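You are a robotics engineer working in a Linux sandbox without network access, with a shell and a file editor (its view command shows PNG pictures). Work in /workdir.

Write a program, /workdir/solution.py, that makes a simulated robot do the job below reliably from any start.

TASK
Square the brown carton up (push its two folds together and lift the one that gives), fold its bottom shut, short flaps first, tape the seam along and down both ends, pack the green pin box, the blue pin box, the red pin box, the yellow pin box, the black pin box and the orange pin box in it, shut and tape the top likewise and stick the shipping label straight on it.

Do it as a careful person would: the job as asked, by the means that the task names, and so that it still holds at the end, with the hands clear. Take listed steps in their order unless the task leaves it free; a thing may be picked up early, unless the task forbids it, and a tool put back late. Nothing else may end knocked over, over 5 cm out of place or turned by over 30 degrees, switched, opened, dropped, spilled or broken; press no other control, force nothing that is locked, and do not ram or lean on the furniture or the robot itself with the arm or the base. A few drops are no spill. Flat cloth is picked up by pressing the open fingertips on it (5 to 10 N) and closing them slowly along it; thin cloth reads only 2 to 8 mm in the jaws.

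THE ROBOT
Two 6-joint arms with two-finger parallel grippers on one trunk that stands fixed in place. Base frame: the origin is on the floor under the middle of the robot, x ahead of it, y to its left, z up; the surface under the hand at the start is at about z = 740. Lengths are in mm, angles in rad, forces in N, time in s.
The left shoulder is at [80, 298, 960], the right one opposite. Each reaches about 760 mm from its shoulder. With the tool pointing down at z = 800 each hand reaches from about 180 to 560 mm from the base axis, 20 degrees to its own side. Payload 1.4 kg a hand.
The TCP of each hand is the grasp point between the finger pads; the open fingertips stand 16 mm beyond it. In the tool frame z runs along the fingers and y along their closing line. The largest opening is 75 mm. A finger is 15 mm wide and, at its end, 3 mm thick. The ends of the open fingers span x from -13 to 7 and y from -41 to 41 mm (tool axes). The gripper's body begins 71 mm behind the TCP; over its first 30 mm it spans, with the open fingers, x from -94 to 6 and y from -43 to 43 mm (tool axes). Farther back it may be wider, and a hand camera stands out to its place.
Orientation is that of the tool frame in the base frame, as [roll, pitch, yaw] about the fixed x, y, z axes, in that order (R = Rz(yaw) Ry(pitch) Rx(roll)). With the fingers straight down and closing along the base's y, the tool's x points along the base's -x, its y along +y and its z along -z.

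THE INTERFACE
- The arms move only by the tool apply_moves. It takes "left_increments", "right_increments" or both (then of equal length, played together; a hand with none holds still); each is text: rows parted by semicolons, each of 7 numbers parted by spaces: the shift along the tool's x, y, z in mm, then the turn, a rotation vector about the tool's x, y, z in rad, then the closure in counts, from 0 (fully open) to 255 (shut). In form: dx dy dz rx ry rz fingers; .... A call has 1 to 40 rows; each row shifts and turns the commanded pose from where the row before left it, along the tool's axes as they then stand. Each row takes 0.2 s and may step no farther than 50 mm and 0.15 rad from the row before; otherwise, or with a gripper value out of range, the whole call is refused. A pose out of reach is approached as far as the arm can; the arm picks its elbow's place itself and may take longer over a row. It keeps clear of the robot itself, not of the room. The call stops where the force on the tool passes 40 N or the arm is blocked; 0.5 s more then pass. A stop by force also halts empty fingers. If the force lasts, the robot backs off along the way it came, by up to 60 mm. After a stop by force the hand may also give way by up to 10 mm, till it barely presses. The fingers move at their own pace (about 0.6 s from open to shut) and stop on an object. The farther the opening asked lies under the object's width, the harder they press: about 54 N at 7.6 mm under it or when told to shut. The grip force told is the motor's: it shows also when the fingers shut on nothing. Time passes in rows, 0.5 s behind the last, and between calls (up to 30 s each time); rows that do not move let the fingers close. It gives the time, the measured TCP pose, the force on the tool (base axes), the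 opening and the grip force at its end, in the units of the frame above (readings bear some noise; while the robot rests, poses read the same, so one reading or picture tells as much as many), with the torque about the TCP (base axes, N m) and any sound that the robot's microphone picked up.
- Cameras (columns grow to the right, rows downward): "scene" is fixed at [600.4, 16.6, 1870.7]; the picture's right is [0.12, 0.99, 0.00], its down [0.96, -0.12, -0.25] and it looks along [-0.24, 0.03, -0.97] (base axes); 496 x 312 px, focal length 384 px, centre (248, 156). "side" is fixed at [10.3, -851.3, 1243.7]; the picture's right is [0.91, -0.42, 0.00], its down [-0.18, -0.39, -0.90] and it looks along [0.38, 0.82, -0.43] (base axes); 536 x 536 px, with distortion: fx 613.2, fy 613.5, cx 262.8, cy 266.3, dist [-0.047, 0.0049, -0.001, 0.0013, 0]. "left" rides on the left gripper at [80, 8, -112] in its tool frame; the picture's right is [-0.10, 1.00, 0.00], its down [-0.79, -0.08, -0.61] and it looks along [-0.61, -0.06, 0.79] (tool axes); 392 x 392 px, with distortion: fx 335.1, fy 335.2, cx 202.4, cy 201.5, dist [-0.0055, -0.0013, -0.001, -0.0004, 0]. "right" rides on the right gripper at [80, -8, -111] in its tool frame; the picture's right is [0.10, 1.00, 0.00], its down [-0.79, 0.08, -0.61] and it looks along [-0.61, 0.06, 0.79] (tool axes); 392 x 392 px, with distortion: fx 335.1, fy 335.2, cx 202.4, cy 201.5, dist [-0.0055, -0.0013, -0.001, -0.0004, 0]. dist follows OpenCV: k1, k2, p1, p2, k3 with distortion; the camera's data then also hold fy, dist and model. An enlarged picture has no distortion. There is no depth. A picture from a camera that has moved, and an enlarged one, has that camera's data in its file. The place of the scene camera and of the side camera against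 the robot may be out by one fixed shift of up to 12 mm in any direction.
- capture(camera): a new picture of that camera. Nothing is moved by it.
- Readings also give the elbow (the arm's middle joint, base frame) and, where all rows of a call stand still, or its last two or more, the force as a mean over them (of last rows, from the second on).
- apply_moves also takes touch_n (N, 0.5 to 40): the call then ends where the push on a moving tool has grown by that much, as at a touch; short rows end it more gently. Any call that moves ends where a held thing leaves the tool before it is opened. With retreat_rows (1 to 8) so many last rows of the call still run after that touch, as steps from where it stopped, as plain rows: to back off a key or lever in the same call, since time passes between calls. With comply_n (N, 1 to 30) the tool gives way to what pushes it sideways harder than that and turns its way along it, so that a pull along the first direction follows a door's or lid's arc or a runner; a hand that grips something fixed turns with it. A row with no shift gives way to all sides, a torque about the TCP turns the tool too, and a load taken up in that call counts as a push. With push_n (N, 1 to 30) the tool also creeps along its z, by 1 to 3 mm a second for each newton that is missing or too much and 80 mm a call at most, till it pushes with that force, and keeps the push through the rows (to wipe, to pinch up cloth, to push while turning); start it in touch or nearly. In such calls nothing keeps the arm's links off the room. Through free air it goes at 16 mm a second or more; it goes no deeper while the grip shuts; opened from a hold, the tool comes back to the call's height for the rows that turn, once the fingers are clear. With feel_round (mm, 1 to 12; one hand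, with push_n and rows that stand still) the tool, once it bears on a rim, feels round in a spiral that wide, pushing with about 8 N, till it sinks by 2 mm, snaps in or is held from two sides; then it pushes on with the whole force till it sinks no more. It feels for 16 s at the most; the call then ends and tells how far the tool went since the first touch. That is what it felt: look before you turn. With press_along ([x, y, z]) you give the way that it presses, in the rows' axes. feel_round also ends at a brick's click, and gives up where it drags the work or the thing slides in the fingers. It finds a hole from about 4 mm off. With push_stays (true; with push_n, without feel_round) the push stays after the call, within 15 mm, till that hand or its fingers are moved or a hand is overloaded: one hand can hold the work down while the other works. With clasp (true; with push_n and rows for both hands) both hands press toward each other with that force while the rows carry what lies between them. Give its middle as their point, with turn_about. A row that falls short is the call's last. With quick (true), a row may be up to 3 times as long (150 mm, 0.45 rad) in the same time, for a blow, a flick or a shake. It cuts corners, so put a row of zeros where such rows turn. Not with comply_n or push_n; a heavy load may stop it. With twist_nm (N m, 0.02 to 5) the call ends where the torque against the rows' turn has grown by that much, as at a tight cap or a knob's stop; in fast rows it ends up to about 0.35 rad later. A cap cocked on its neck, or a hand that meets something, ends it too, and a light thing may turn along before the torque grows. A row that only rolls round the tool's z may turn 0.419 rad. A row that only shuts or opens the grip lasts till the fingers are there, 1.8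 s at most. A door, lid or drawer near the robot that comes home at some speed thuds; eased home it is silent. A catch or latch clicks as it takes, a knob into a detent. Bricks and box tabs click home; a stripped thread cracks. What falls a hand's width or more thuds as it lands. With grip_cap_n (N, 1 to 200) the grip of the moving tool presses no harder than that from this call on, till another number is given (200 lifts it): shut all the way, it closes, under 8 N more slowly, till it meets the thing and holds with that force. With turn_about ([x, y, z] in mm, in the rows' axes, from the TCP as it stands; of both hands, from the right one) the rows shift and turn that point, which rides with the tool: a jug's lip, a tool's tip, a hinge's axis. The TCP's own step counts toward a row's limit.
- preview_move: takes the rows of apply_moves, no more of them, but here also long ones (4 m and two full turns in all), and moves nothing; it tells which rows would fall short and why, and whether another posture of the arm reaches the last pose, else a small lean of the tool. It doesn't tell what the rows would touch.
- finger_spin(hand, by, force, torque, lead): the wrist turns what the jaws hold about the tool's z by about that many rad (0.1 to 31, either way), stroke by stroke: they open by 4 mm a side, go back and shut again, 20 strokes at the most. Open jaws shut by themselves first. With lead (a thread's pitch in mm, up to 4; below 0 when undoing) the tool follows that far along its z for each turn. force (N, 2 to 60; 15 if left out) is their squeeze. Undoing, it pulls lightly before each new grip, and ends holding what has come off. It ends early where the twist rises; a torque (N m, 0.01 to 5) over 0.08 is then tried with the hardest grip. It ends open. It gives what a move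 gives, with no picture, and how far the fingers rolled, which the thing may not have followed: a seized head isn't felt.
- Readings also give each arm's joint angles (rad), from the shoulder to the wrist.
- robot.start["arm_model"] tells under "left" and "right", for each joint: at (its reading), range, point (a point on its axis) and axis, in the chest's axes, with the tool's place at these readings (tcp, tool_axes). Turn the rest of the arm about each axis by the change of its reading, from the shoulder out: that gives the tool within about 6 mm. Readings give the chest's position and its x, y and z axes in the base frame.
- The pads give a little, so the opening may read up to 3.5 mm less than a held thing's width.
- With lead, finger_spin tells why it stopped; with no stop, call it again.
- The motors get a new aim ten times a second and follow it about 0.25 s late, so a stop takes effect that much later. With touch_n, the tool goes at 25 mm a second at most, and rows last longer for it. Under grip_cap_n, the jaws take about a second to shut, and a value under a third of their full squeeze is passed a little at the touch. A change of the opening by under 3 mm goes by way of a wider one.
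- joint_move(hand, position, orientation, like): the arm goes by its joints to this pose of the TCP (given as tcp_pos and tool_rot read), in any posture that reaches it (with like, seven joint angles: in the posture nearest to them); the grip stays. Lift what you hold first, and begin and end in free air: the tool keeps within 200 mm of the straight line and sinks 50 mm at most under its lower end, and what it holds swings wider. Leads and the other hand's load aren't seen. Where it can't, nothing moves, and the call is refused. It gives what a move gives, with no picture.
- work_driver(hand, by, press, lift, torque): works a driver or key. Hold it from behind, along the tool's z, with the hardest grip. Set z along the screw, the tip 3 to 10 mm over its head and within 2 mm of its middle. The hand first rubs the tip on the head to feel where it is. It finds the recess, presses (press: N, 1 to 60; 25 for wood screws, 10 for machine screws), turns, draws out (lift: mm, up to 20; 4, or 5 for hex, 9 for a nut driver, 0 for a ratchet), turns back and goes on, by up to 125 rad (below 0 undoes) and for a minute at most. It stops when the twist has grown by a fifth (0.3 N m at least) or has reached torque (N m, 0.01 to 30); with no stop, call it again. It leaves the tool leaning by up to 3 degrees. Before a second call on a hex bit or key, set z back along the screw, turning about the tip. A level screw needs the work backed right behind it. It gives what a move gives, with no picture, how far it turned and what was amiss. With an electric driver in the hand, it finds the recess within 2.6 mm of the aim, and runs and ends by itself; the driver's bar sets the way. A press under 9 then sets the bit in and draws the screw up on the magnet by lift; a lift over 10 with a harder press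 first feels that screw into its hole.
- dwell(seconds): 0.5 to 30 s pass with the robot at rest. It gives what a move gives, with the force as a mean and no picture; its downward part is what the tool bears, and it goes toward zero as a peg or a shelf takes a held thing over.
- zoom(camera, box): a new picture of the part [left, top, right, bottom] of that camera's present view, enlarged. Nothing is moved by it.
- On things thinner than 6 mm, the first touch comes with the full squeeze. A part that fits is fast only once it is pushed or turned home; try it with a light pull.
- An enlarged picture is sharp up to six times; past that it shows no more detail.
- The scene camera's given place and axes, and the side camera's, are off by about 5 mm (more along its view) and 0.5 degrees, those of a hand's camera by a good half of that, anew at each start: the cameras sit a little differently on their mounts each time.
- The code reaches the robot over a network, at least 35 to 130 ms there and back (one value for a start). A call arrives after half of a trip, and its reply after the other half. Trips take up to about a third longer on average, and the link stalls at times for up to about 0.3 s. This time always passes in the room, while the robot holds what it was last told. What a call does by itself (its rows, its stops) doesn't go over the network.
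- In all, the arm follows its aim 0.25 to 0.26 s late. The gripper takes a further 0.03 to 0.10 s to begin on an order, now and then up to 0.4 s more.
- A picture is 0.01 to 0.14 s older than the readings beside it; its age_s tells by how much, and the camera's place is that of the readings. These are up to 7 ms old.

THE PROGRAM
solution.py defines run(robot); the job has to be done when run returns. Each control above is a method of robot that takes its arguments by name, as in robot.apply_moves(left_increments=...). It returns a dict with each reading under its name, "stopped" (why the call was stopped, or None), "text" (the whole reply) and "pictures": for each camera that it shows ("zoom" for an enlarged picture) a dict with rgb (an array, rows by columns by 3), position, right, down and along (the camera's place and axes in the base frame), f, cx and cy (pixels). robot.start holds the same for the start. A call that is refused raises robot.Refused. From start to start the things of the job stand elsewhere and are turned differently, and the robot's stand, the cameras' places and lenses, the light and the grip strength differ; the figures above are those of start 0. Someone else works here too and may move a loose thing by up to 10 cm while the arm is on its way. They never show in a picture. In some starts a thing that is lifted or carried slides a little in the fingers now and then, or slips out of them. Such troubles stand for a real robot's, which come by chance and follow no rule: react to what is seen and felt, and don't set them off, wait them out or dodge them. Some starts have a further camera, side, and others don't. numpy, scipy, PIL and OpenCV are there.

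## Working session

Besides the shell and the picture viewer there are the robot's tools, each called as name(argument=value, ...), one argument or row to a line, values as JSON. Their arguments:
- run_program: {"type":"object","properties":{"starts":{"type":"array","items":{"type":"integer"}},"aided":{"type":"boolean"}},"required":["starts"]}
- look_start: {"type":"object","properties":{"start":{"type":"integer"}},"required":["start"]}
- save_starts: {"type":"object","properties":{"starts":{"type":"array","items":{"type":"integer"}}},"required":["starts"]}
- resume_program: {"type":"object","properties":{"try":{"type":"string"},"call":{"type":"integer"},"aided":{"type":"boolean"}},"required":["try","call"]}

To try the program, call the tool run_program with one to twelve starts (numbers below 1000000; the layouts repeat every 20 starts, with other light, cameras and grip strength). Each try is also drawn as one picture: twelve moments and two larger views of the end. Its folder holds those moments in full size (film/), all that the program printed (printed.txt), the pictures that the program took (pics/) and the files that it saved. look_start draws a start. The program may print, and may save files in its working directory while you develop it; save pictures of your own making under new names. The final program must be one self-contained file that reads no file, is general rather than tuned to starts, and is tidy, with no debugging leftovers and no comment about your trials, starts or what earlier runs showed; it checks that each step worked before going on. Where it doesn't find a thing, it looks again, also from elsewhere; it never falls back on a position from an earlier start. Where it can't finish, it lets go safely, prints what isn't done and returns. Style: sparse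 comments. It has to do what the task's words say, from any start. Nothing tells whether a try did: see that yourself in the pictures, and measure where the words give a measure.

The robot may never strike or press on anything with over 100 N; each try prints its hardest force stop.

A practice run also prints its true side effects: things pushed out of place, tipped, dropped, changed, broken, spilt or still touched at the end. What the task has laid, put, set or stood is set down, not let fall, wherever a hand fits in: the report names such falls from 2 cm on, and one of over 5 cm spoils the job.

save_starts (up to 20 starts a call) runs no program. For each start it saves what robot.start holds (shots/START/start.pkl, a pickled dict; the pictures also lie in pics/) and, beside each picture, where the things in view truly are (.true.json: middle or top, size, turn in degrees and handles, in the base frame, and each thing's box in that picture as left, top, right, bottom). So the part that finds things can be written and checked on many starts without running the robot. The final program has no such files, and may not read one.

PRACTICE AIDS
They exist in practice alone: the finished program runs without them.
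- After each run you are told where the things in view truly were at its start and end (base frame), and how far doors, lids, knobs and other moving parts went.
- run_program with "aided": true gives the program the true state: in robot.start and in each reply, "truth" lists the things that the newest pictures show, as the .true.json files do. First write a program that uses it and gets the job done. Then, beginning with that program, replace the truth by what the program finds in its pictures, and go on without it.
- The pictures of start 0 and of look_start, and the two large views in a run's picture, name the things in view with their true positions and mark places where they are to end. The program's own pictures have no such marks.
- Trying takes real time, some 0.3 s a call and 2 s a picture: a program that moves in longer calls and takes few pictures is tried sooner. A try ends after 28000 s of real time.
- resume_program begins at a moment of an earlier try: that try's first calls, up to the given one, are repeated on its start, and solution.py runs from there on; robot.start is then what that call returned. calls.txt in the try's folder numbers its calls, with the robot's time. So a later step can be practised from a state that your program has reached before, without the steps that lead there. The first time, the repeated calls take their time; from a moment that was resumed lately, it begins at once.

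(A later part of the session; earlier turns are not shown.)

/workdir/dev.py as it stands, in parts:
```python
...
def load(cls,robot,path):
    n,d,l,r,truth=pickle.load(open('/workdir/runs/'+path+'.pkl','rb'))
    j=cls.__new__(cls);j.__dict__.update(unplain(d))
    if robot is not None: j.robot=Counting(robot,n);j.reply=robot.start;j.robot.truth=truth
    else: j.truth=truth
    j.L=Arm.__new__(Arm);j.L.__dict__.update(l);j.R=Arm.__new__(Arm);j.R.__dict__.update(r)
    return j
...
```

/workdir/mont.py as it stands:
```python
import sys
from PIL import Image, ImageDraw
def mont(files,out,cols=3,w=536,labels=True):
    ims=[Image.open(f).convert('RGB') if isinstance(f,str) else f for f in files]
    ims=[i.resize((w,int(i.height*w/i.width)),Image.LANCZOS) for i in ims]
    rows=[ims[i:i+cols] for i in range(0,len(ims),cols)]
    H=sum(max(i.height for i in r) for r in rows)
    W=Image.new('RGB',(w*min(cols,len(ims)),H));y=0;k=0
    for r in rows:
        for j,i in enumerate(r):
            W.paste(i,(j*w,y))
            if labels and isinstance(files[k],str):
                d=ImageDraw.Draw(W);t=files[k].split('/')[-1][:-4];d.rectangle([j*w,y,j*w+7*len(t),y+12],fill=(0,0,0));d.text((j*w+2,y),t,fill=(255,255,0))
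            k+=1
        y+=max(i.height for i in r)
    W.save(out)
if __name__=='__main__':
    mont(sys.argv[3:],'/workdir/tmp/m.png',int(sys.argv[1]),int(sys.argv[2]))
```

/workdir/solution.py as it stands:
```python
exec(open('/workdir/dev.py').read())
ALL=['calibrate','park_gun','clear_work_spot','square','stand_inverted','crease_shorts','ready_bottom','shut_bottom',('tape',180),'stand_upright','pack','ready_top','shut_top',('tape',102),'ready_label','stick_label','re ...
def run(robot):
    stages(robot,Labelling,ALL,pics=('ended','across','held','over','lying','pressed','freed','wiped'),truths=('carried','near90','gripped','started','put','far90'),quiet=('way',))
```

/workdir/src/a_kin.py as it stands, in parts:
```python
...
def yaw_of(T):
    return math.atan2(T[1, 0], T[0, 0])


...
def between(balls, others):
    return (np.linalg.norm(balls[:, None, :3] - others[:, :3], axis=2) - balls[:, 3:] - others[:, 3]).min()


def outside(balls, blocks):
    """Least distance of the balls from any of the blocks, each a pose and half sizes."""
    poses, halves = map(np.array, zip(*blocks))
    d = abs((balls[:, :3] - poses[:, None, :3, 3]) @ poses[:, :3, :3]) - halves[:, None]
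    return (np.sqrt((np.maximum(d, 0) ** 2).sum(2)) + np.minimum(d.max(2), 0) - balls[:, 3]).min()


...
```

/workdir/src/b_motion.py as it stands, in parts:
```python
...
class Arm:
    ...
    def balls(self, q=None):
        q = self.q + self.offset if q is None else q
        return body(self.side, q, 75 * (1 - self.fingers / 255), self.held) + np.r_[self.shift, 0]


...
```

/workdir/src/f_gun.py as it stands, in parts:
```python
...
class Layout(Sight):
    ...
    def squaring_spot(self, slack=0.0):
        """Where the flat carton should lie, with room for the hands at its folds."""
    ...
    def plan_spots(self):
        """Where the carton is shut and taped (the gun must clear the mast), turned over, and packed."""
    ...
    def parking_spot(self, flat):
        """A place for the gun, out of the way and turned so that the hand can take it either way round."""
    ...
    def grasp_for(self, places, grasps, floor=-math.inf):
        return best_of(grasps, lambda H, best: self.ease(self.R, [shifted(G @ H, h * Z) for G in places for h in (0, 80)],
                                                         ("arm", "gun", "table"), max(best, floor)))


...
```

```bash
cd /workdir && sed -n '/^class View/,/^def /p' src/c_vision.py | head -60; sed -n '/^def oblong/,$p' src/d_find.py | head -75
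```

```text
class View:
    """A picture without distortion and the place of its camera."""

    def __init__(self, picture, T, arm=None):
        self.rgb, self.T = np.ascontiguousarray(picture["rgb"]), T
        self.f, self.centre = picture["f"], vec(picture["cx"], picture["cy"]) - 0.5
        self.side, self.links = (arm.side, arm.links) if arm else (0, None)
        self.free, self.blurred = np.ones(self.rgb.shape[:2], np.uint8), {}

    def pixels(self, points):
        c = at(inv(self.T), points)
        return self.f * c[..., :2] / np.maximum(c[..., 2:], 1) + self.centre

    def rays(self, pixels):
        d = (np.asarray(pixels, float) - self.centre) / self.f
        return np.concatenate([d, np.ones_like(d[..., :1])], -1) @ self.T[:3, :3].T

    def on_level(self, pixels, z):
        d = self.rays(pixels)
        return self.T[:3, 3] + d * (z - self.T[2, 3]) / np.minimum(d[..., 2:], -1e-3)

    def plan(self, frame, half, step=1.0):
        """The picture laid on a frame's x-y plane (rows run along x), and where it shows anything."""
        n = np.round(np.divide(half, step)).astype(int)
        B = (inv(self.T) @ frame)[:3]
        B = np.column_stack([B[:, 1] * step, B[:, 0] * step, B[:, 3] - step * (B[:, :2] @ n)])
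        H = np.array([[self.f, 0, self.centre[0]], [0, self.f, self.centre[1]], [0, 0, 1]]) @ B
        size, flags = (2 * int(n[1]) + 1, 2 * int(n[0]) + 1), cv2.WARP_INVERSE_MAP
        coarser = min(8, round(step * self.f / max(50, (inv(self.T) @ frame)[2, 3])))
        if coarser not in self.blurred:
            self.blurred[coarser] = cv2.GaussianBlur(self.rgb.astype(np.float32), (0, 0), 0.3 * coarser + 0.1)
        rgb = self.blurred[coarser]
        ahead = B[2, 0] * np.arange(size[0]) + B[2, 1] * np.arange(size[1])[:, None] + B[2, 2] > 30
        return (cv2.warpPerspective(rgb, H, size, flags=flags | cv2.INTER_LINEAR, borderMode=cv2.BORDER_REPLICATE),
                cv2.warpPerspective(self.free, H, size, flags=flags | cv2.INTER_NEAREST) * ahead)

    def hide(self, balls):
        for c, r in zip(at(inv(self.T), balls[:, :3]), balls[:, 3]):
            if c[2] > r + 10:
                u = np.clip(self.f * c[:2] / c[2] + self.centre, -1e4, 1e4)
                cv2.circle(self.free, (int(u[0]), int(u[1])), int(1.15 * self.f * r / c[2]) + 2, 0, -1)


def features(view):
def oblong(x0, x1, y0, y1, z=0.0):
    return [(x0, x1, y0, y0, z), (x0, x1, y1, y1, z), (x0, x0, y0, y1, z), (x1, x1, y0, y1, z)]


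def ring(x, y, r, z):
    h = 0.25 * r
    return [e for s in (-r, r) for e in ((x - h, x + h, y + s, y + s, z), (x + s, x + s, y - h, y + h, z))]


WOOD = vec(0.64, 0.53, 0.40)
COLOURS = {"green": (0.33, 0.52, 0.36), "blue": (0.28, 0.42, 0.65), "red": (0.68, 0.32, 0.3),
           "yellow": (0.84, 0.68, 0.26), "black": (0.25, 0.24, 0.25), "orange": (0.84, 0.46, 0.27)}
# Patterns: (x0, x1, y0, y1, brightness), or a disc where y1 is None. Edges: (x0, x1, y0, y1, z), along x or y.
BOX_PATTERN = [(-39, 39, -18, 18, 0.0), (-33, 33, -12.5, 12.5, 1.0)]
BOX_EDGES = oblong(-33, 33, -12.7, 12.7)
LABEL_PATTERN = [(-56, 56, -25, 79, 0.0), (-38, 38, -57, 57, 1.0), (-26, 26, -44, -24, 0.6)]
LABEL_EDGES = oblong(-38, 38, -57, 57)
GUN_PATTERN = [(-315, -45, 0, 115, 0.0), (-295, -165, 22, 45, 1.0), (-106.5, 58.5, 54, None, 0.3),
               (-106.5, 58.5, 37, None, 1.0)]
GUN_EDGES = [(-290, -170, b, b, 11) for b in (22.8, 43.8)] + ring(-106.5, 58.5, 37, 25) * 3 + ring(0, 0, 12, 25) * 3
FLAT_EDGES = ([(u, u, -270, -52, 12) for u in (-128, -48, 48, 128)] + [(u, u, -48, 110, 10) for u in (-124, -44, 44, 124)]
              + [(-48, 48, 111, 111, 8), (-48, 48, -272, -272, 10)]
              + [(a, b, v, v, z) for a, b in ((-124, -50), (50, 124))
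                 for v, z in ((-51, 12), (-49, 12), (-51, 12), (-49, 12), (108, 8), (-269, 10))])
LEAFLET_LEAN = rad(19)


def white_of(view):
    """The colour of white in a picture, from the wood of the table."""
    rgb, seen = view.plan(level(400, 0, TABLE), (200, 650), 8)
    pixels = rgb[seen > 0]
    warmth = np.log((pixels[:, 0] + 5) / (pixels[:, 2] + 5))
    return np.median(pixels[abs(warmth - np.percentile(warmth, 70)) < 0.1], 0) / WOOD.astype(np.float32)


def paleness(rgb):
    return rgb.min(2)


def redness(rgb):
    return np.clip((rgb[..., 0] - rgb[..., 1]) / (rgb[..., 0] + rgb[..., 1] + 0.2), 0.08, 0.4) * 2


def search(view, frame, half, feature, pattern, turns, step=2.0, count=1):
    """Places in a frame's plane where the picture is most like a pattern: (likeness, pose), best first."""
    rgb, seen = view.plan(frame, half, step)
    if seen.mean() < 0.05:
        return []
    picture = feature(rgb / white_of(view))
    picture[seen == 0] = np.median(picture[seen > 0])
    x0, x1, y0, y1, _ = pattern[0]
    middle = vec(x0 + x1, y0 + y1, 0) / 2
    n = int(math.hypot(x1 - x0, y1 - y0) / 2 / step) + 1
    grid = np.mgrid[-n:n + 0.6:0.5, -n:n + 0.6:0.5].transpose(1, 2, 0) * step - step / 4
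    best, way = np.zeros((2, *picture.shape), np.float32)
    for turn in turns:
        x, y = np.moveaxis(grid @ rz(turn)[:2, :2] + middle[:2], 2, 0)
        drawn = np.zeros((*x.shape, 2), np.float32)
        for a, b, c, d, value in pattern:
            drawn[np.hypot(x - a, y - b) < c if d is None else (x > a) & (x < b) & (y > c) & (y < d)] = value, 1
        shape, mask = cv2.split(cv2.resize(drawn, (2 * n + 1,) * 2, interpolation=cv2.INTER_AREA))
        shape, mask = shape - mask * shape.sum() / mask.sum(), mask / mask.sum()
        shape /= np.sqrt((shape ** 2).sum() * (mask > 0).sum())
        spread = cv2.filter2D(picture ** 2, -1, mask) - cv2.filter2D(picture, -1, mask) ** 2
        likeness = cv2.filter2D(picture, -1, shape) / np.sqrt(np.maximum(spread, 0) + 0.003)
        way[likeness > best] = turn
        best = np.maximum(best, likeness)
    found = []
    for _ in range(count):
        i, k = np.unravel_index(best.argmax(), best.shape)
        place = (vec(i, k) - np.array(best.shape) // 2) * step
        found.append((float(best[i, k]), frame @ level(*place, 0, float(way[i, k])) @ pose(None, -middle)))
        cv2.circle(best, (int(k), int(i)), int(36 / step), 0, -1)
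    return found
```

```bash
cd /workdir && sed -n '/^def fit_edges/,/^def find_boxes/p' src/d_find.py; sed -n '/^def find_flat/,/^def find_leaflet/p' src/d_find.py; rm -f tmp/m.png; python mont.py 3 480 runs/047_start5/s01_failed_side.png runs/047_start0/s*failed*.png runs/047_start12/s*failed*side.png; ls runs/047_start0/s* runs/047_start12/s*
```

```text
def fit_edges(views, edges, frame, reach, turns, step):
    """Shifts and turns a frame in its plane until the edges lie on those in the pictures: (score, pose)."""
    edges = np.array(edges, float)
    r = int(reach / step)
    middle = vec(edges[:, :2].min() + edges[:, :2].max(), edges[:, 2:4].min() + edges[:, 2:4].max(), 0) / 2
    cells = np.round((edges[:, :4] - middle[[0, 0, 1, 1]]) / step).astype(int)
    n = np.array([abs(cells[:, :2]).max(), abs(cells[:, 2:]).max()]) + r + 1
    cells += np.repeat(n - r, 2)
    scores = np.zeros((len(turns), 2 * r + 1, 2 * r + 1))
    for score, turn in zip(scores, turns):
        for view, z in itertools.product(views, set(edges[:, 4])):
            sums = edge_sums(view, frame @ level(*middle[:2], z, turn), n * step, step)
            for i0, i1, k0, k1 in cells[edges[:, 4] == z]:
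                total = sums[int(i0 == i1)]
                score += total[i1:, k1:][:2 * r + 1, :2 * r + 1] - total[i0:, k0:][:2 * r + 1, :2 * r + 1]
    scores /= len(views) * (np.diff(cells[:, :2]) + np.diff(cells[:, 2:])).sum()
    peak = np.array(np.unravel_index(scores.argmax(), scores.shape))
    place = peak.astype(float)
    for axis, e in enumerate(np.eye(3, dtype=int)):
        if 0 < peak[axis] < scores.shape[axis] - 1:
            a, b, c = (scores[peak[0] + s].max() if axis == 0 else scores[tuple(peak + s * e)] for s in (-1, 0, 1))
            place[axis] += (a - c) / (2 * (a - 2 * b + c) - 1e-9)
    turn = np.interp(place[0], range(len(turns)), turns)
    return scores.max(), frame @ level(*middle[:2], 0, turn) @ pose(None, np.r_[(place[1:] - r) * step, 0] - middle)


def spread_of(limit, step):
    return rad(np.arange(-limit, limit + step / 2, step))


def colour_of(view, box):
    """How far the band on a pin box's lid is from the likeliest colour, and that colour's name."""
    rgb, seen = view.plan(box, (36, 21), 1.0)
    white = np.percentile(rgb[6:-6, 4:25], 85, axis=(0, 1))
    band, ends = rgb[:, 30:].reshape(-1, 3) / white, rgb[[0, 1, -2, -1], 5:25].reshape(-1, 3) / white
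    colour, rim = (np.log(np.median(a[a.min(1) <= np.percentile(a.min(1), 60)], 0) + 0.1) for a in (band, ends))
    far = {name: np.linalg.norm((colour - np.log(np.add(c, 0.1))) @ (np.eye(3) - 0.25)) for name, c in COLOURS.items()}
    name = min(far, key=far.get)
    lettering = np.diff(paleness(rgb[8:-8, 32:38] / white), axis=0).std()
    return far[name] + 0.5 * np.linalg.norm((colour - rim) @ (np.eye(3) - 0.25)) + 1 - seen.mean() - min(0.3, 4 * lettering), name


def find_boxes(view, middle, half):
def find_flat(views, guess, reach):
    """The flat carton: the frame lies under the middle of the long wall that rests on the table."""
    edges = [(*e[:4], 11) for e in FLAT_EDGES]
    flat = fit_edges(views, edges, guess, reach, spread_of(18, 1.2), 2.5)[1]
    return fit_edges(views, FLAT_EDGES, flat, 7, spread_of(1.5, 0.5), 1.0)


def find_leaflet(points, views):
runs/047_start0/s01_locate.png
runs/047_start0/s02_failed_side.png
runs/047_start0/s03_failed.png
runs/047_start0/solution.py
runs/047_start12/s01_failed_side.png
runs/047_start12/s02_failed.png
runs/047_start12/solution.py
```

View /workdir/tmp/m.png

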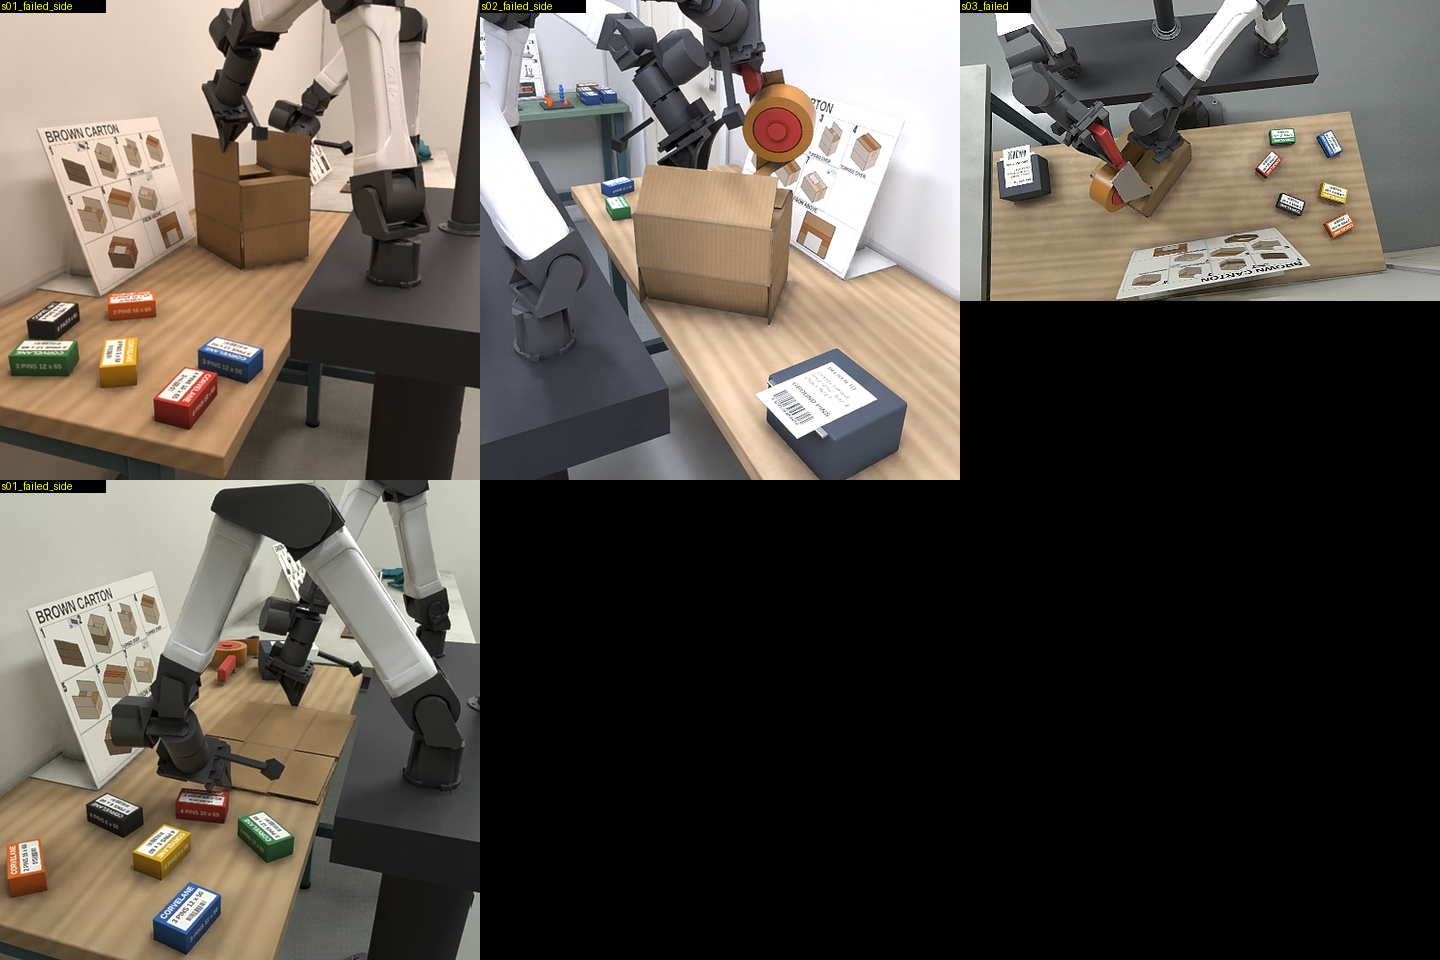

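```bash
cd /workdir && sed -n 67,73p runs/047_start12/calls.txt | tr '\n' ';'; echo; sed -n 59,67p runs/047_start0/calls.txt | tr '\n' ';'; echo; cat runs/047_start12/printed.txt | head -5; grep -B3 -A8 "TEXT 36" runs/047_start9/log.txt | cut -c1-230; grep -E "clasp|carried" runs/047_start9/log.txt | cut -c1-200;  grep -E "top|past|upright" runs/047_start{3,9}/log.txt | cut -c1-120; sed -n '/^def edge_sums/,/^def fit_edges/p' src/d_find.py
```

```text
67 134.7 s zoom;68 140.3 s apply_moves;69 141.3 s apply_moves;70 142.1 s apply_moves;71 144.2 s apply_moves;72 145.0 s apply_moves;73 146.1 s apply_moves;
59 119.6 s apply_moves;60 120.5 s apply_moves;61 121.3 s apply_moves;62 123.2 s apply_moves;63 124.0 s apply_moves;64 126.3 s apply_moves;65 127.9 s apply_moves;66 129.4 s apply_moves;67 133.8 s apply_moves;
CHECKPOINT calibrate call 29 t 43.1
67s #35 above 0.90 False 
   TEXT 36 right hand out of reach, approached as far as the arm can: row 4 (row 4: the arm would meet the robot's body; short by 6.0 mm and 0.0 rad)
   TEXT 37 right hand out of reach, approached as far as the arm can: row 1 (row 1: the arm would meet the robot's body; short by 5.0 mm and 0.0 rad)
   TEXT 38 right hand out of reach, approached as far as the arm can: row 1 (row 1: the arm would meet the robot's body; short by 5.0 mm and 0.0 rad)
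99s #52 gun 4.83 1.00 
CHECKPOINT park_gun call 52 t 99.0
CHECKPOINT clear_work_spot call 52 t 99.0
106s #54 flat 0.29 <297,135,740|0.1> C[302, 130, 742] yaw-90 tilt0 gun[494, -443, 769] yaw74 tilt0
125s #62 flat 0.31 <300,106,740|0.2> C[308, 100, 742] yaw-90 tilt0 gun[494, -443, 769] yaw74 tilt0
143s #70 flat 0.31 <308,92,740|-0.3> C[316, 86, 742] yaw-90 tilt0 gun[494, -443, 769] yaw74 tilt0
212s #106 clasp (35,45,0) 0.97 
212s #106 clasp (45,60,0) 0.39 
231s #112 clasped [7.8 115.7 -1.8] [4.7 -111.0 14.5] 
244s #120 carried [-11.6 102.4 -5.1] [-16.7 -94.9 8.3] C[348, -67, 778] yaw-93 tilt19 backW=56 leftW=124 rightW=124
runs/047_start3/log.txt:139s #74 upright [16.6 107.7 2.8] [14.9 -92.1 143.4] 
runs/047_start3/log.txt:156s #84 top [13.9 103.9 2.4] [12.7 -129.4 164.3] [-1.0 -2.1 7.1] 
runs/047_start3/log.txt:161s #86 past 100 [-2.1 -3.6 -3.5] [-0.7 -0.7 5.2] 
runs/047_start3/log.txt:163s #87 past 115 [-2.3 -4.1 -7.5] [-0.7 0.3 2.5] 
runs/047_start3/log.txt:164s #88 past 130 [-4.4 -12.8 -8.3] [-1.2 -0.4 0.5] 
runs/047_start3/log.txt:166s #89 past 140 [-0.3 -9.2 11.0] [-1.8 -3.6 5.5] 
runs/047_start9/log.txt:172s #85 upright [17.0 109.8 -0.2] [16.9 -92.4 144.2] 
runs/047_start9/log.txt:192s #96 top [14.0 103.9 -0.1] [18.0 -128.7 164.6] [-0.2 -1.9 7.1] 
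runs/047_start9/log.txt:197s #98 past 100 [3.7 -2.6 -3.1] [-0.8 -1.3 4.7] 
runs/047_start9/log.txt:199s #99 past 115 [2.8 -5.4 -6.6] [-0.8 -1.4 1.2] 
runs/047_start9/log.txt:201s #100 past 130 [1.6 -13.6 -6.7] [-1.4 -2.4 1.4] 
runs/047_start9/log.txt:203s #101 past 140 [7.5 -5.1 13.3] [-0.9 -2.9 4.6] 
def edge_sums(view, frame, half, step):
    """Running sums of edge strength along x and along y."""
    rgb, seen = view.plan(frame, half, step)
    rgb = np.log(np.maximum(rgb, 0) + 15)
    seen = cv2.erode(seen, np.ones((5, 5), np.uint8))
    sums = []
    for axis in (0, 1):
        smooth = cv2.blur(rgb, (1, 9) if axis == 0 else (9, 1))
        slope = cv2.Sobel(smooth, -1, 1 - axis, axis, scale=0.125)
        strength = np.sqrt(cv2.transform(slope * slope, np.ones((1, 3)) / 3))
        sums.append(np.cumsum(np.where(seen > 0, strength / (strength + 0.04) - 0.2, 0), axis, np.float32))
    return sums


def fit_edges(views, edges, frame, reach, turns, step):
```

```bash
cd /workdir && grep -E " roll|SOUND|started|ended|wall|laid|down" runs/047_start1/log.txt | cut -c1-110 | awk 'NR<=9 || (NR>=14 && NR<=60 && NR%2==0) || /SOUND|started|ended/' ; grep -A20 "CHECKPOINT stand_upright" runs/047_start1/log.txt | grep -v locate | head -8 | cut -c1-200; ls runs/047_start1/s*
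```

```text
331s #185 roll -92 12 [-0.0 -88.9 8.5] [0.0 -1.8 0.0] 1 
332s #186 roll -92 12 [0.4 -89.3 8.7] [-0.2 -3.5 0.0] 1 
333s #187 roll -100 28 [1.3 -95.9 25.4] [-0.2 -3.5 0.0] 1 
334s #188 roll -145 20 [-0.3 -137.0 15.8] [-0.2 -3.5 0.0] 1 
   SOUND 189 ['heard: snap']
336s #189 roll -145 -52.00 [3.1 -140.5 -46.4] [-2.0 -6.2 -3.3] 1 
337s #190 roll -127 -52.00 [-1.9 -129.4 -56.8] [-1.1 -6.2 -0.5] 0 
339s #191 roll -125 -52.00 [-0.9 -125.9 -55.0] [-0.6 0.0 1.4] 0 
341s #192 roll -125 -38 [0.2 -123.3 -40.7] [-0.7 0.0 3.0] 1 
345s #196 roll -125 -13 [-0.0 -122.8 -13.0] [-1.4 0.0 3.7] 2 
348s #198 roll -114 15 [-1.9 -110.7 12.3] [-0.4 -2.0 6.6] 2 
350s #200 roll -104 12 [-1.6 -102.3 11.6] [-1.0 -2.3 0.0] 3 
352s #202 roll -80 12 [2.6 -81.5 12.4] [-1.6 -2.3 0.0] 4 
354s #204 started C[328, -170, 869] yaw-43 tilt90 gun[438, -165, 1080] yaw-38 tilt91 lbf=95
365s #210 roll 25 12 [1.0 29.4 12.9] [-4.3 -6.6 0.0] 8 
370s #212 roll 80 12 [-2.1 78.7 11.0] [-3.6 -6.2 0.0] 10 
372s #214 roll 103 12 [-1.4 102.3 11.5] [-1.5 -1.6 0.0] 12 
373s #215 roll 103 12 [-1.8 101.9 12.0] [-0.5 -0.9 0.0] 12 
375s #217 roll 120 12 [0.3 116.4 12.1] [0.7 2.9 0.0] 12 
377s #219 roll 130 -10 [1.7 134.0 -4.7] [1.0 0.7 -1.2] 12 
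380s #221 roll 127 -10 [-1.7 128.5 -11.4] [2.6 0.0 -0.5] 13 
382s #223 roll 127 -38 [-1.0 128.8 -37.0] [3.7 0.0 -1.2] 14 
384s #224 down 
   SOUND 225 ['heard: snap']
386s #225 roll 127 -52.00 [1.4 127.4 -55.1] [3.4 0.0 1.1] 0 
389s #227 roll 150 -10 [3.5 152.2 -10.6] [1.1 -1.8 4.7] 0 
390s #229 ended True C[328, -171, 869] yaw-43 tilt90 gun[302, -29, 1122] yaw-27 tilt91 lbf=95
CHECKPOINT stand_upright call 292 t 500.4
500s #293 clasp (81.50,0,35) 1.00 
509s #297 drawing 2.60 
521s #305 clasp restage green 1.00 1.00 
529s #310 boxseen <-1,1,0|0.0> 
534s #315 failed the green pin box was missed C[434, -25, 790] yaw-50 tilt90 box[652, 338, 757]t5 box[545, 404, 755]t0 box[390, 318, 755]t0 box[310, 333, 755]t0 box[514, 266, 755]t0 box[433, 435, 755]
le "/workdir/src/b_motion.py", line 17, in need
    raise Failed(trouble)
runs/047_start1/s01_ended_side.png
runs/047_start1/s02_failed_side.png
runs/047_start1/s03_failed.png
runs/047_start1/solution.py
```

```bash
cd /workdir && cat ed.py; cat > /tmp/a.py <<'EOF'
exec(open('/workdir/dev.py').read())
import glob
v,l,r,g,boxes,truth=pickle.load(open(glob.glob('runs/047_start1/h_boxseen*')[0],'rb'))
L=Arm.__new__(Arm);L.__dict__.update(l)
print(inv(boxes['green'])@L.aim, L.aim[:3,3], L.q, boxes['green'][:3,3],deg(yaw_of(boxes['green'])))
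j=load(Labelling,None,'047_start9/ck_calibrate')
j.plan_spots();G=j.parking_spot(j.squaring_spot(6))
H,e=j.grasp_for([j.gun,G],PLAIN_GRASPS);T=j.gun@H;q=j.R.ik(T);b=j.R.balls(q)
print(T[:3,3],q,e);print(np.c_[b,[outside(x[None],[PLATFORM]) for x in b],[between(x[None],np.array([[60,-300,920,50.]])) for x in b]][10:])
EOF
python /tmp/a.py; rm -f tmp/m.png; python mont.py 3 400 runs/047_start1/s01_ended_side.png runs/047_start1/s02_failed_side.png $(ls runs/047_start9/film/* | sed -n 11p)
```

```text
def sub(path,*pairs):
    path='/workdir/src/'+path;s=open(path).read()
    for a,b in zip(pairs[::2],pairs[1::2]):
        assert s.count(a)==1,(path,s.count(a),a[:60])
        s=s.replace(a,b)
    open(path,'w').write(s)
def cut(path,a,b,new):
    path='/workdir/src/'+path;s=open(path).read();i=s.index(a);k=s.index(b,i+1) if b else len(s)
    open(path,'w').write(s[:i]+new+s[k:])
[[ 0.9 -0.  -0.5  8. ]
 [ 0.1 -1.   0.2 -2.9]
 [-0.5 -0.2 -0.8 39.6]
 [ 0.   0.   0.   1. ]] [640.9 337.1 809.6] [-0.   1.   1.1  0.5  1.9  1. ] [647.8 342.1 770. ] -124.33590053080327
[ 289.8 -246.2  767. ] [0.2 0.2 2.6 0.1 1.6 0.3] 0.8962090106314266
[[ 255.9 -254.  1054.1   37.5  164.8  154.4]
 [ 271.3 -250.4 1010.7   38.   142.8  147.3]
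 [ 271.3 -250.4 1010.7   38.   142.8  147.3]
 [ 280.3 -248.3  974.9   39.   128.3  143.9]
 [ 289.3 -246.2  939.    40.   121.3  146.3]
 [ 332.2 -248.4  871.5   44.   153.2  187.2]
 [ 285.9 -246.   859.1   44.   106.9  146.1]
 [ 297.4 -246.6  908.8   40.   123.3  153.6]
 [ 307.3 -247.1  825.5   26.   146.3  193.9]
 [ 296.2 -246.6  789.4   14.   148.3  211.2]
 [ 222.8 -242.9  862.9   10.    77.8  121.7]
 [ 183.7 -240.9  854.5   18.    30.7   83.9]
 [ 292.4 -285.9  757.9    6.   159.2  227.7]
 [ 291.  -287.8  793.7   12.   144.6  201.5]
 [ 296.3 -207.   757.9    6.   162.9  245.3]
 [ 295.1 -205.   793.7   12.   148.7  221.3]]
```

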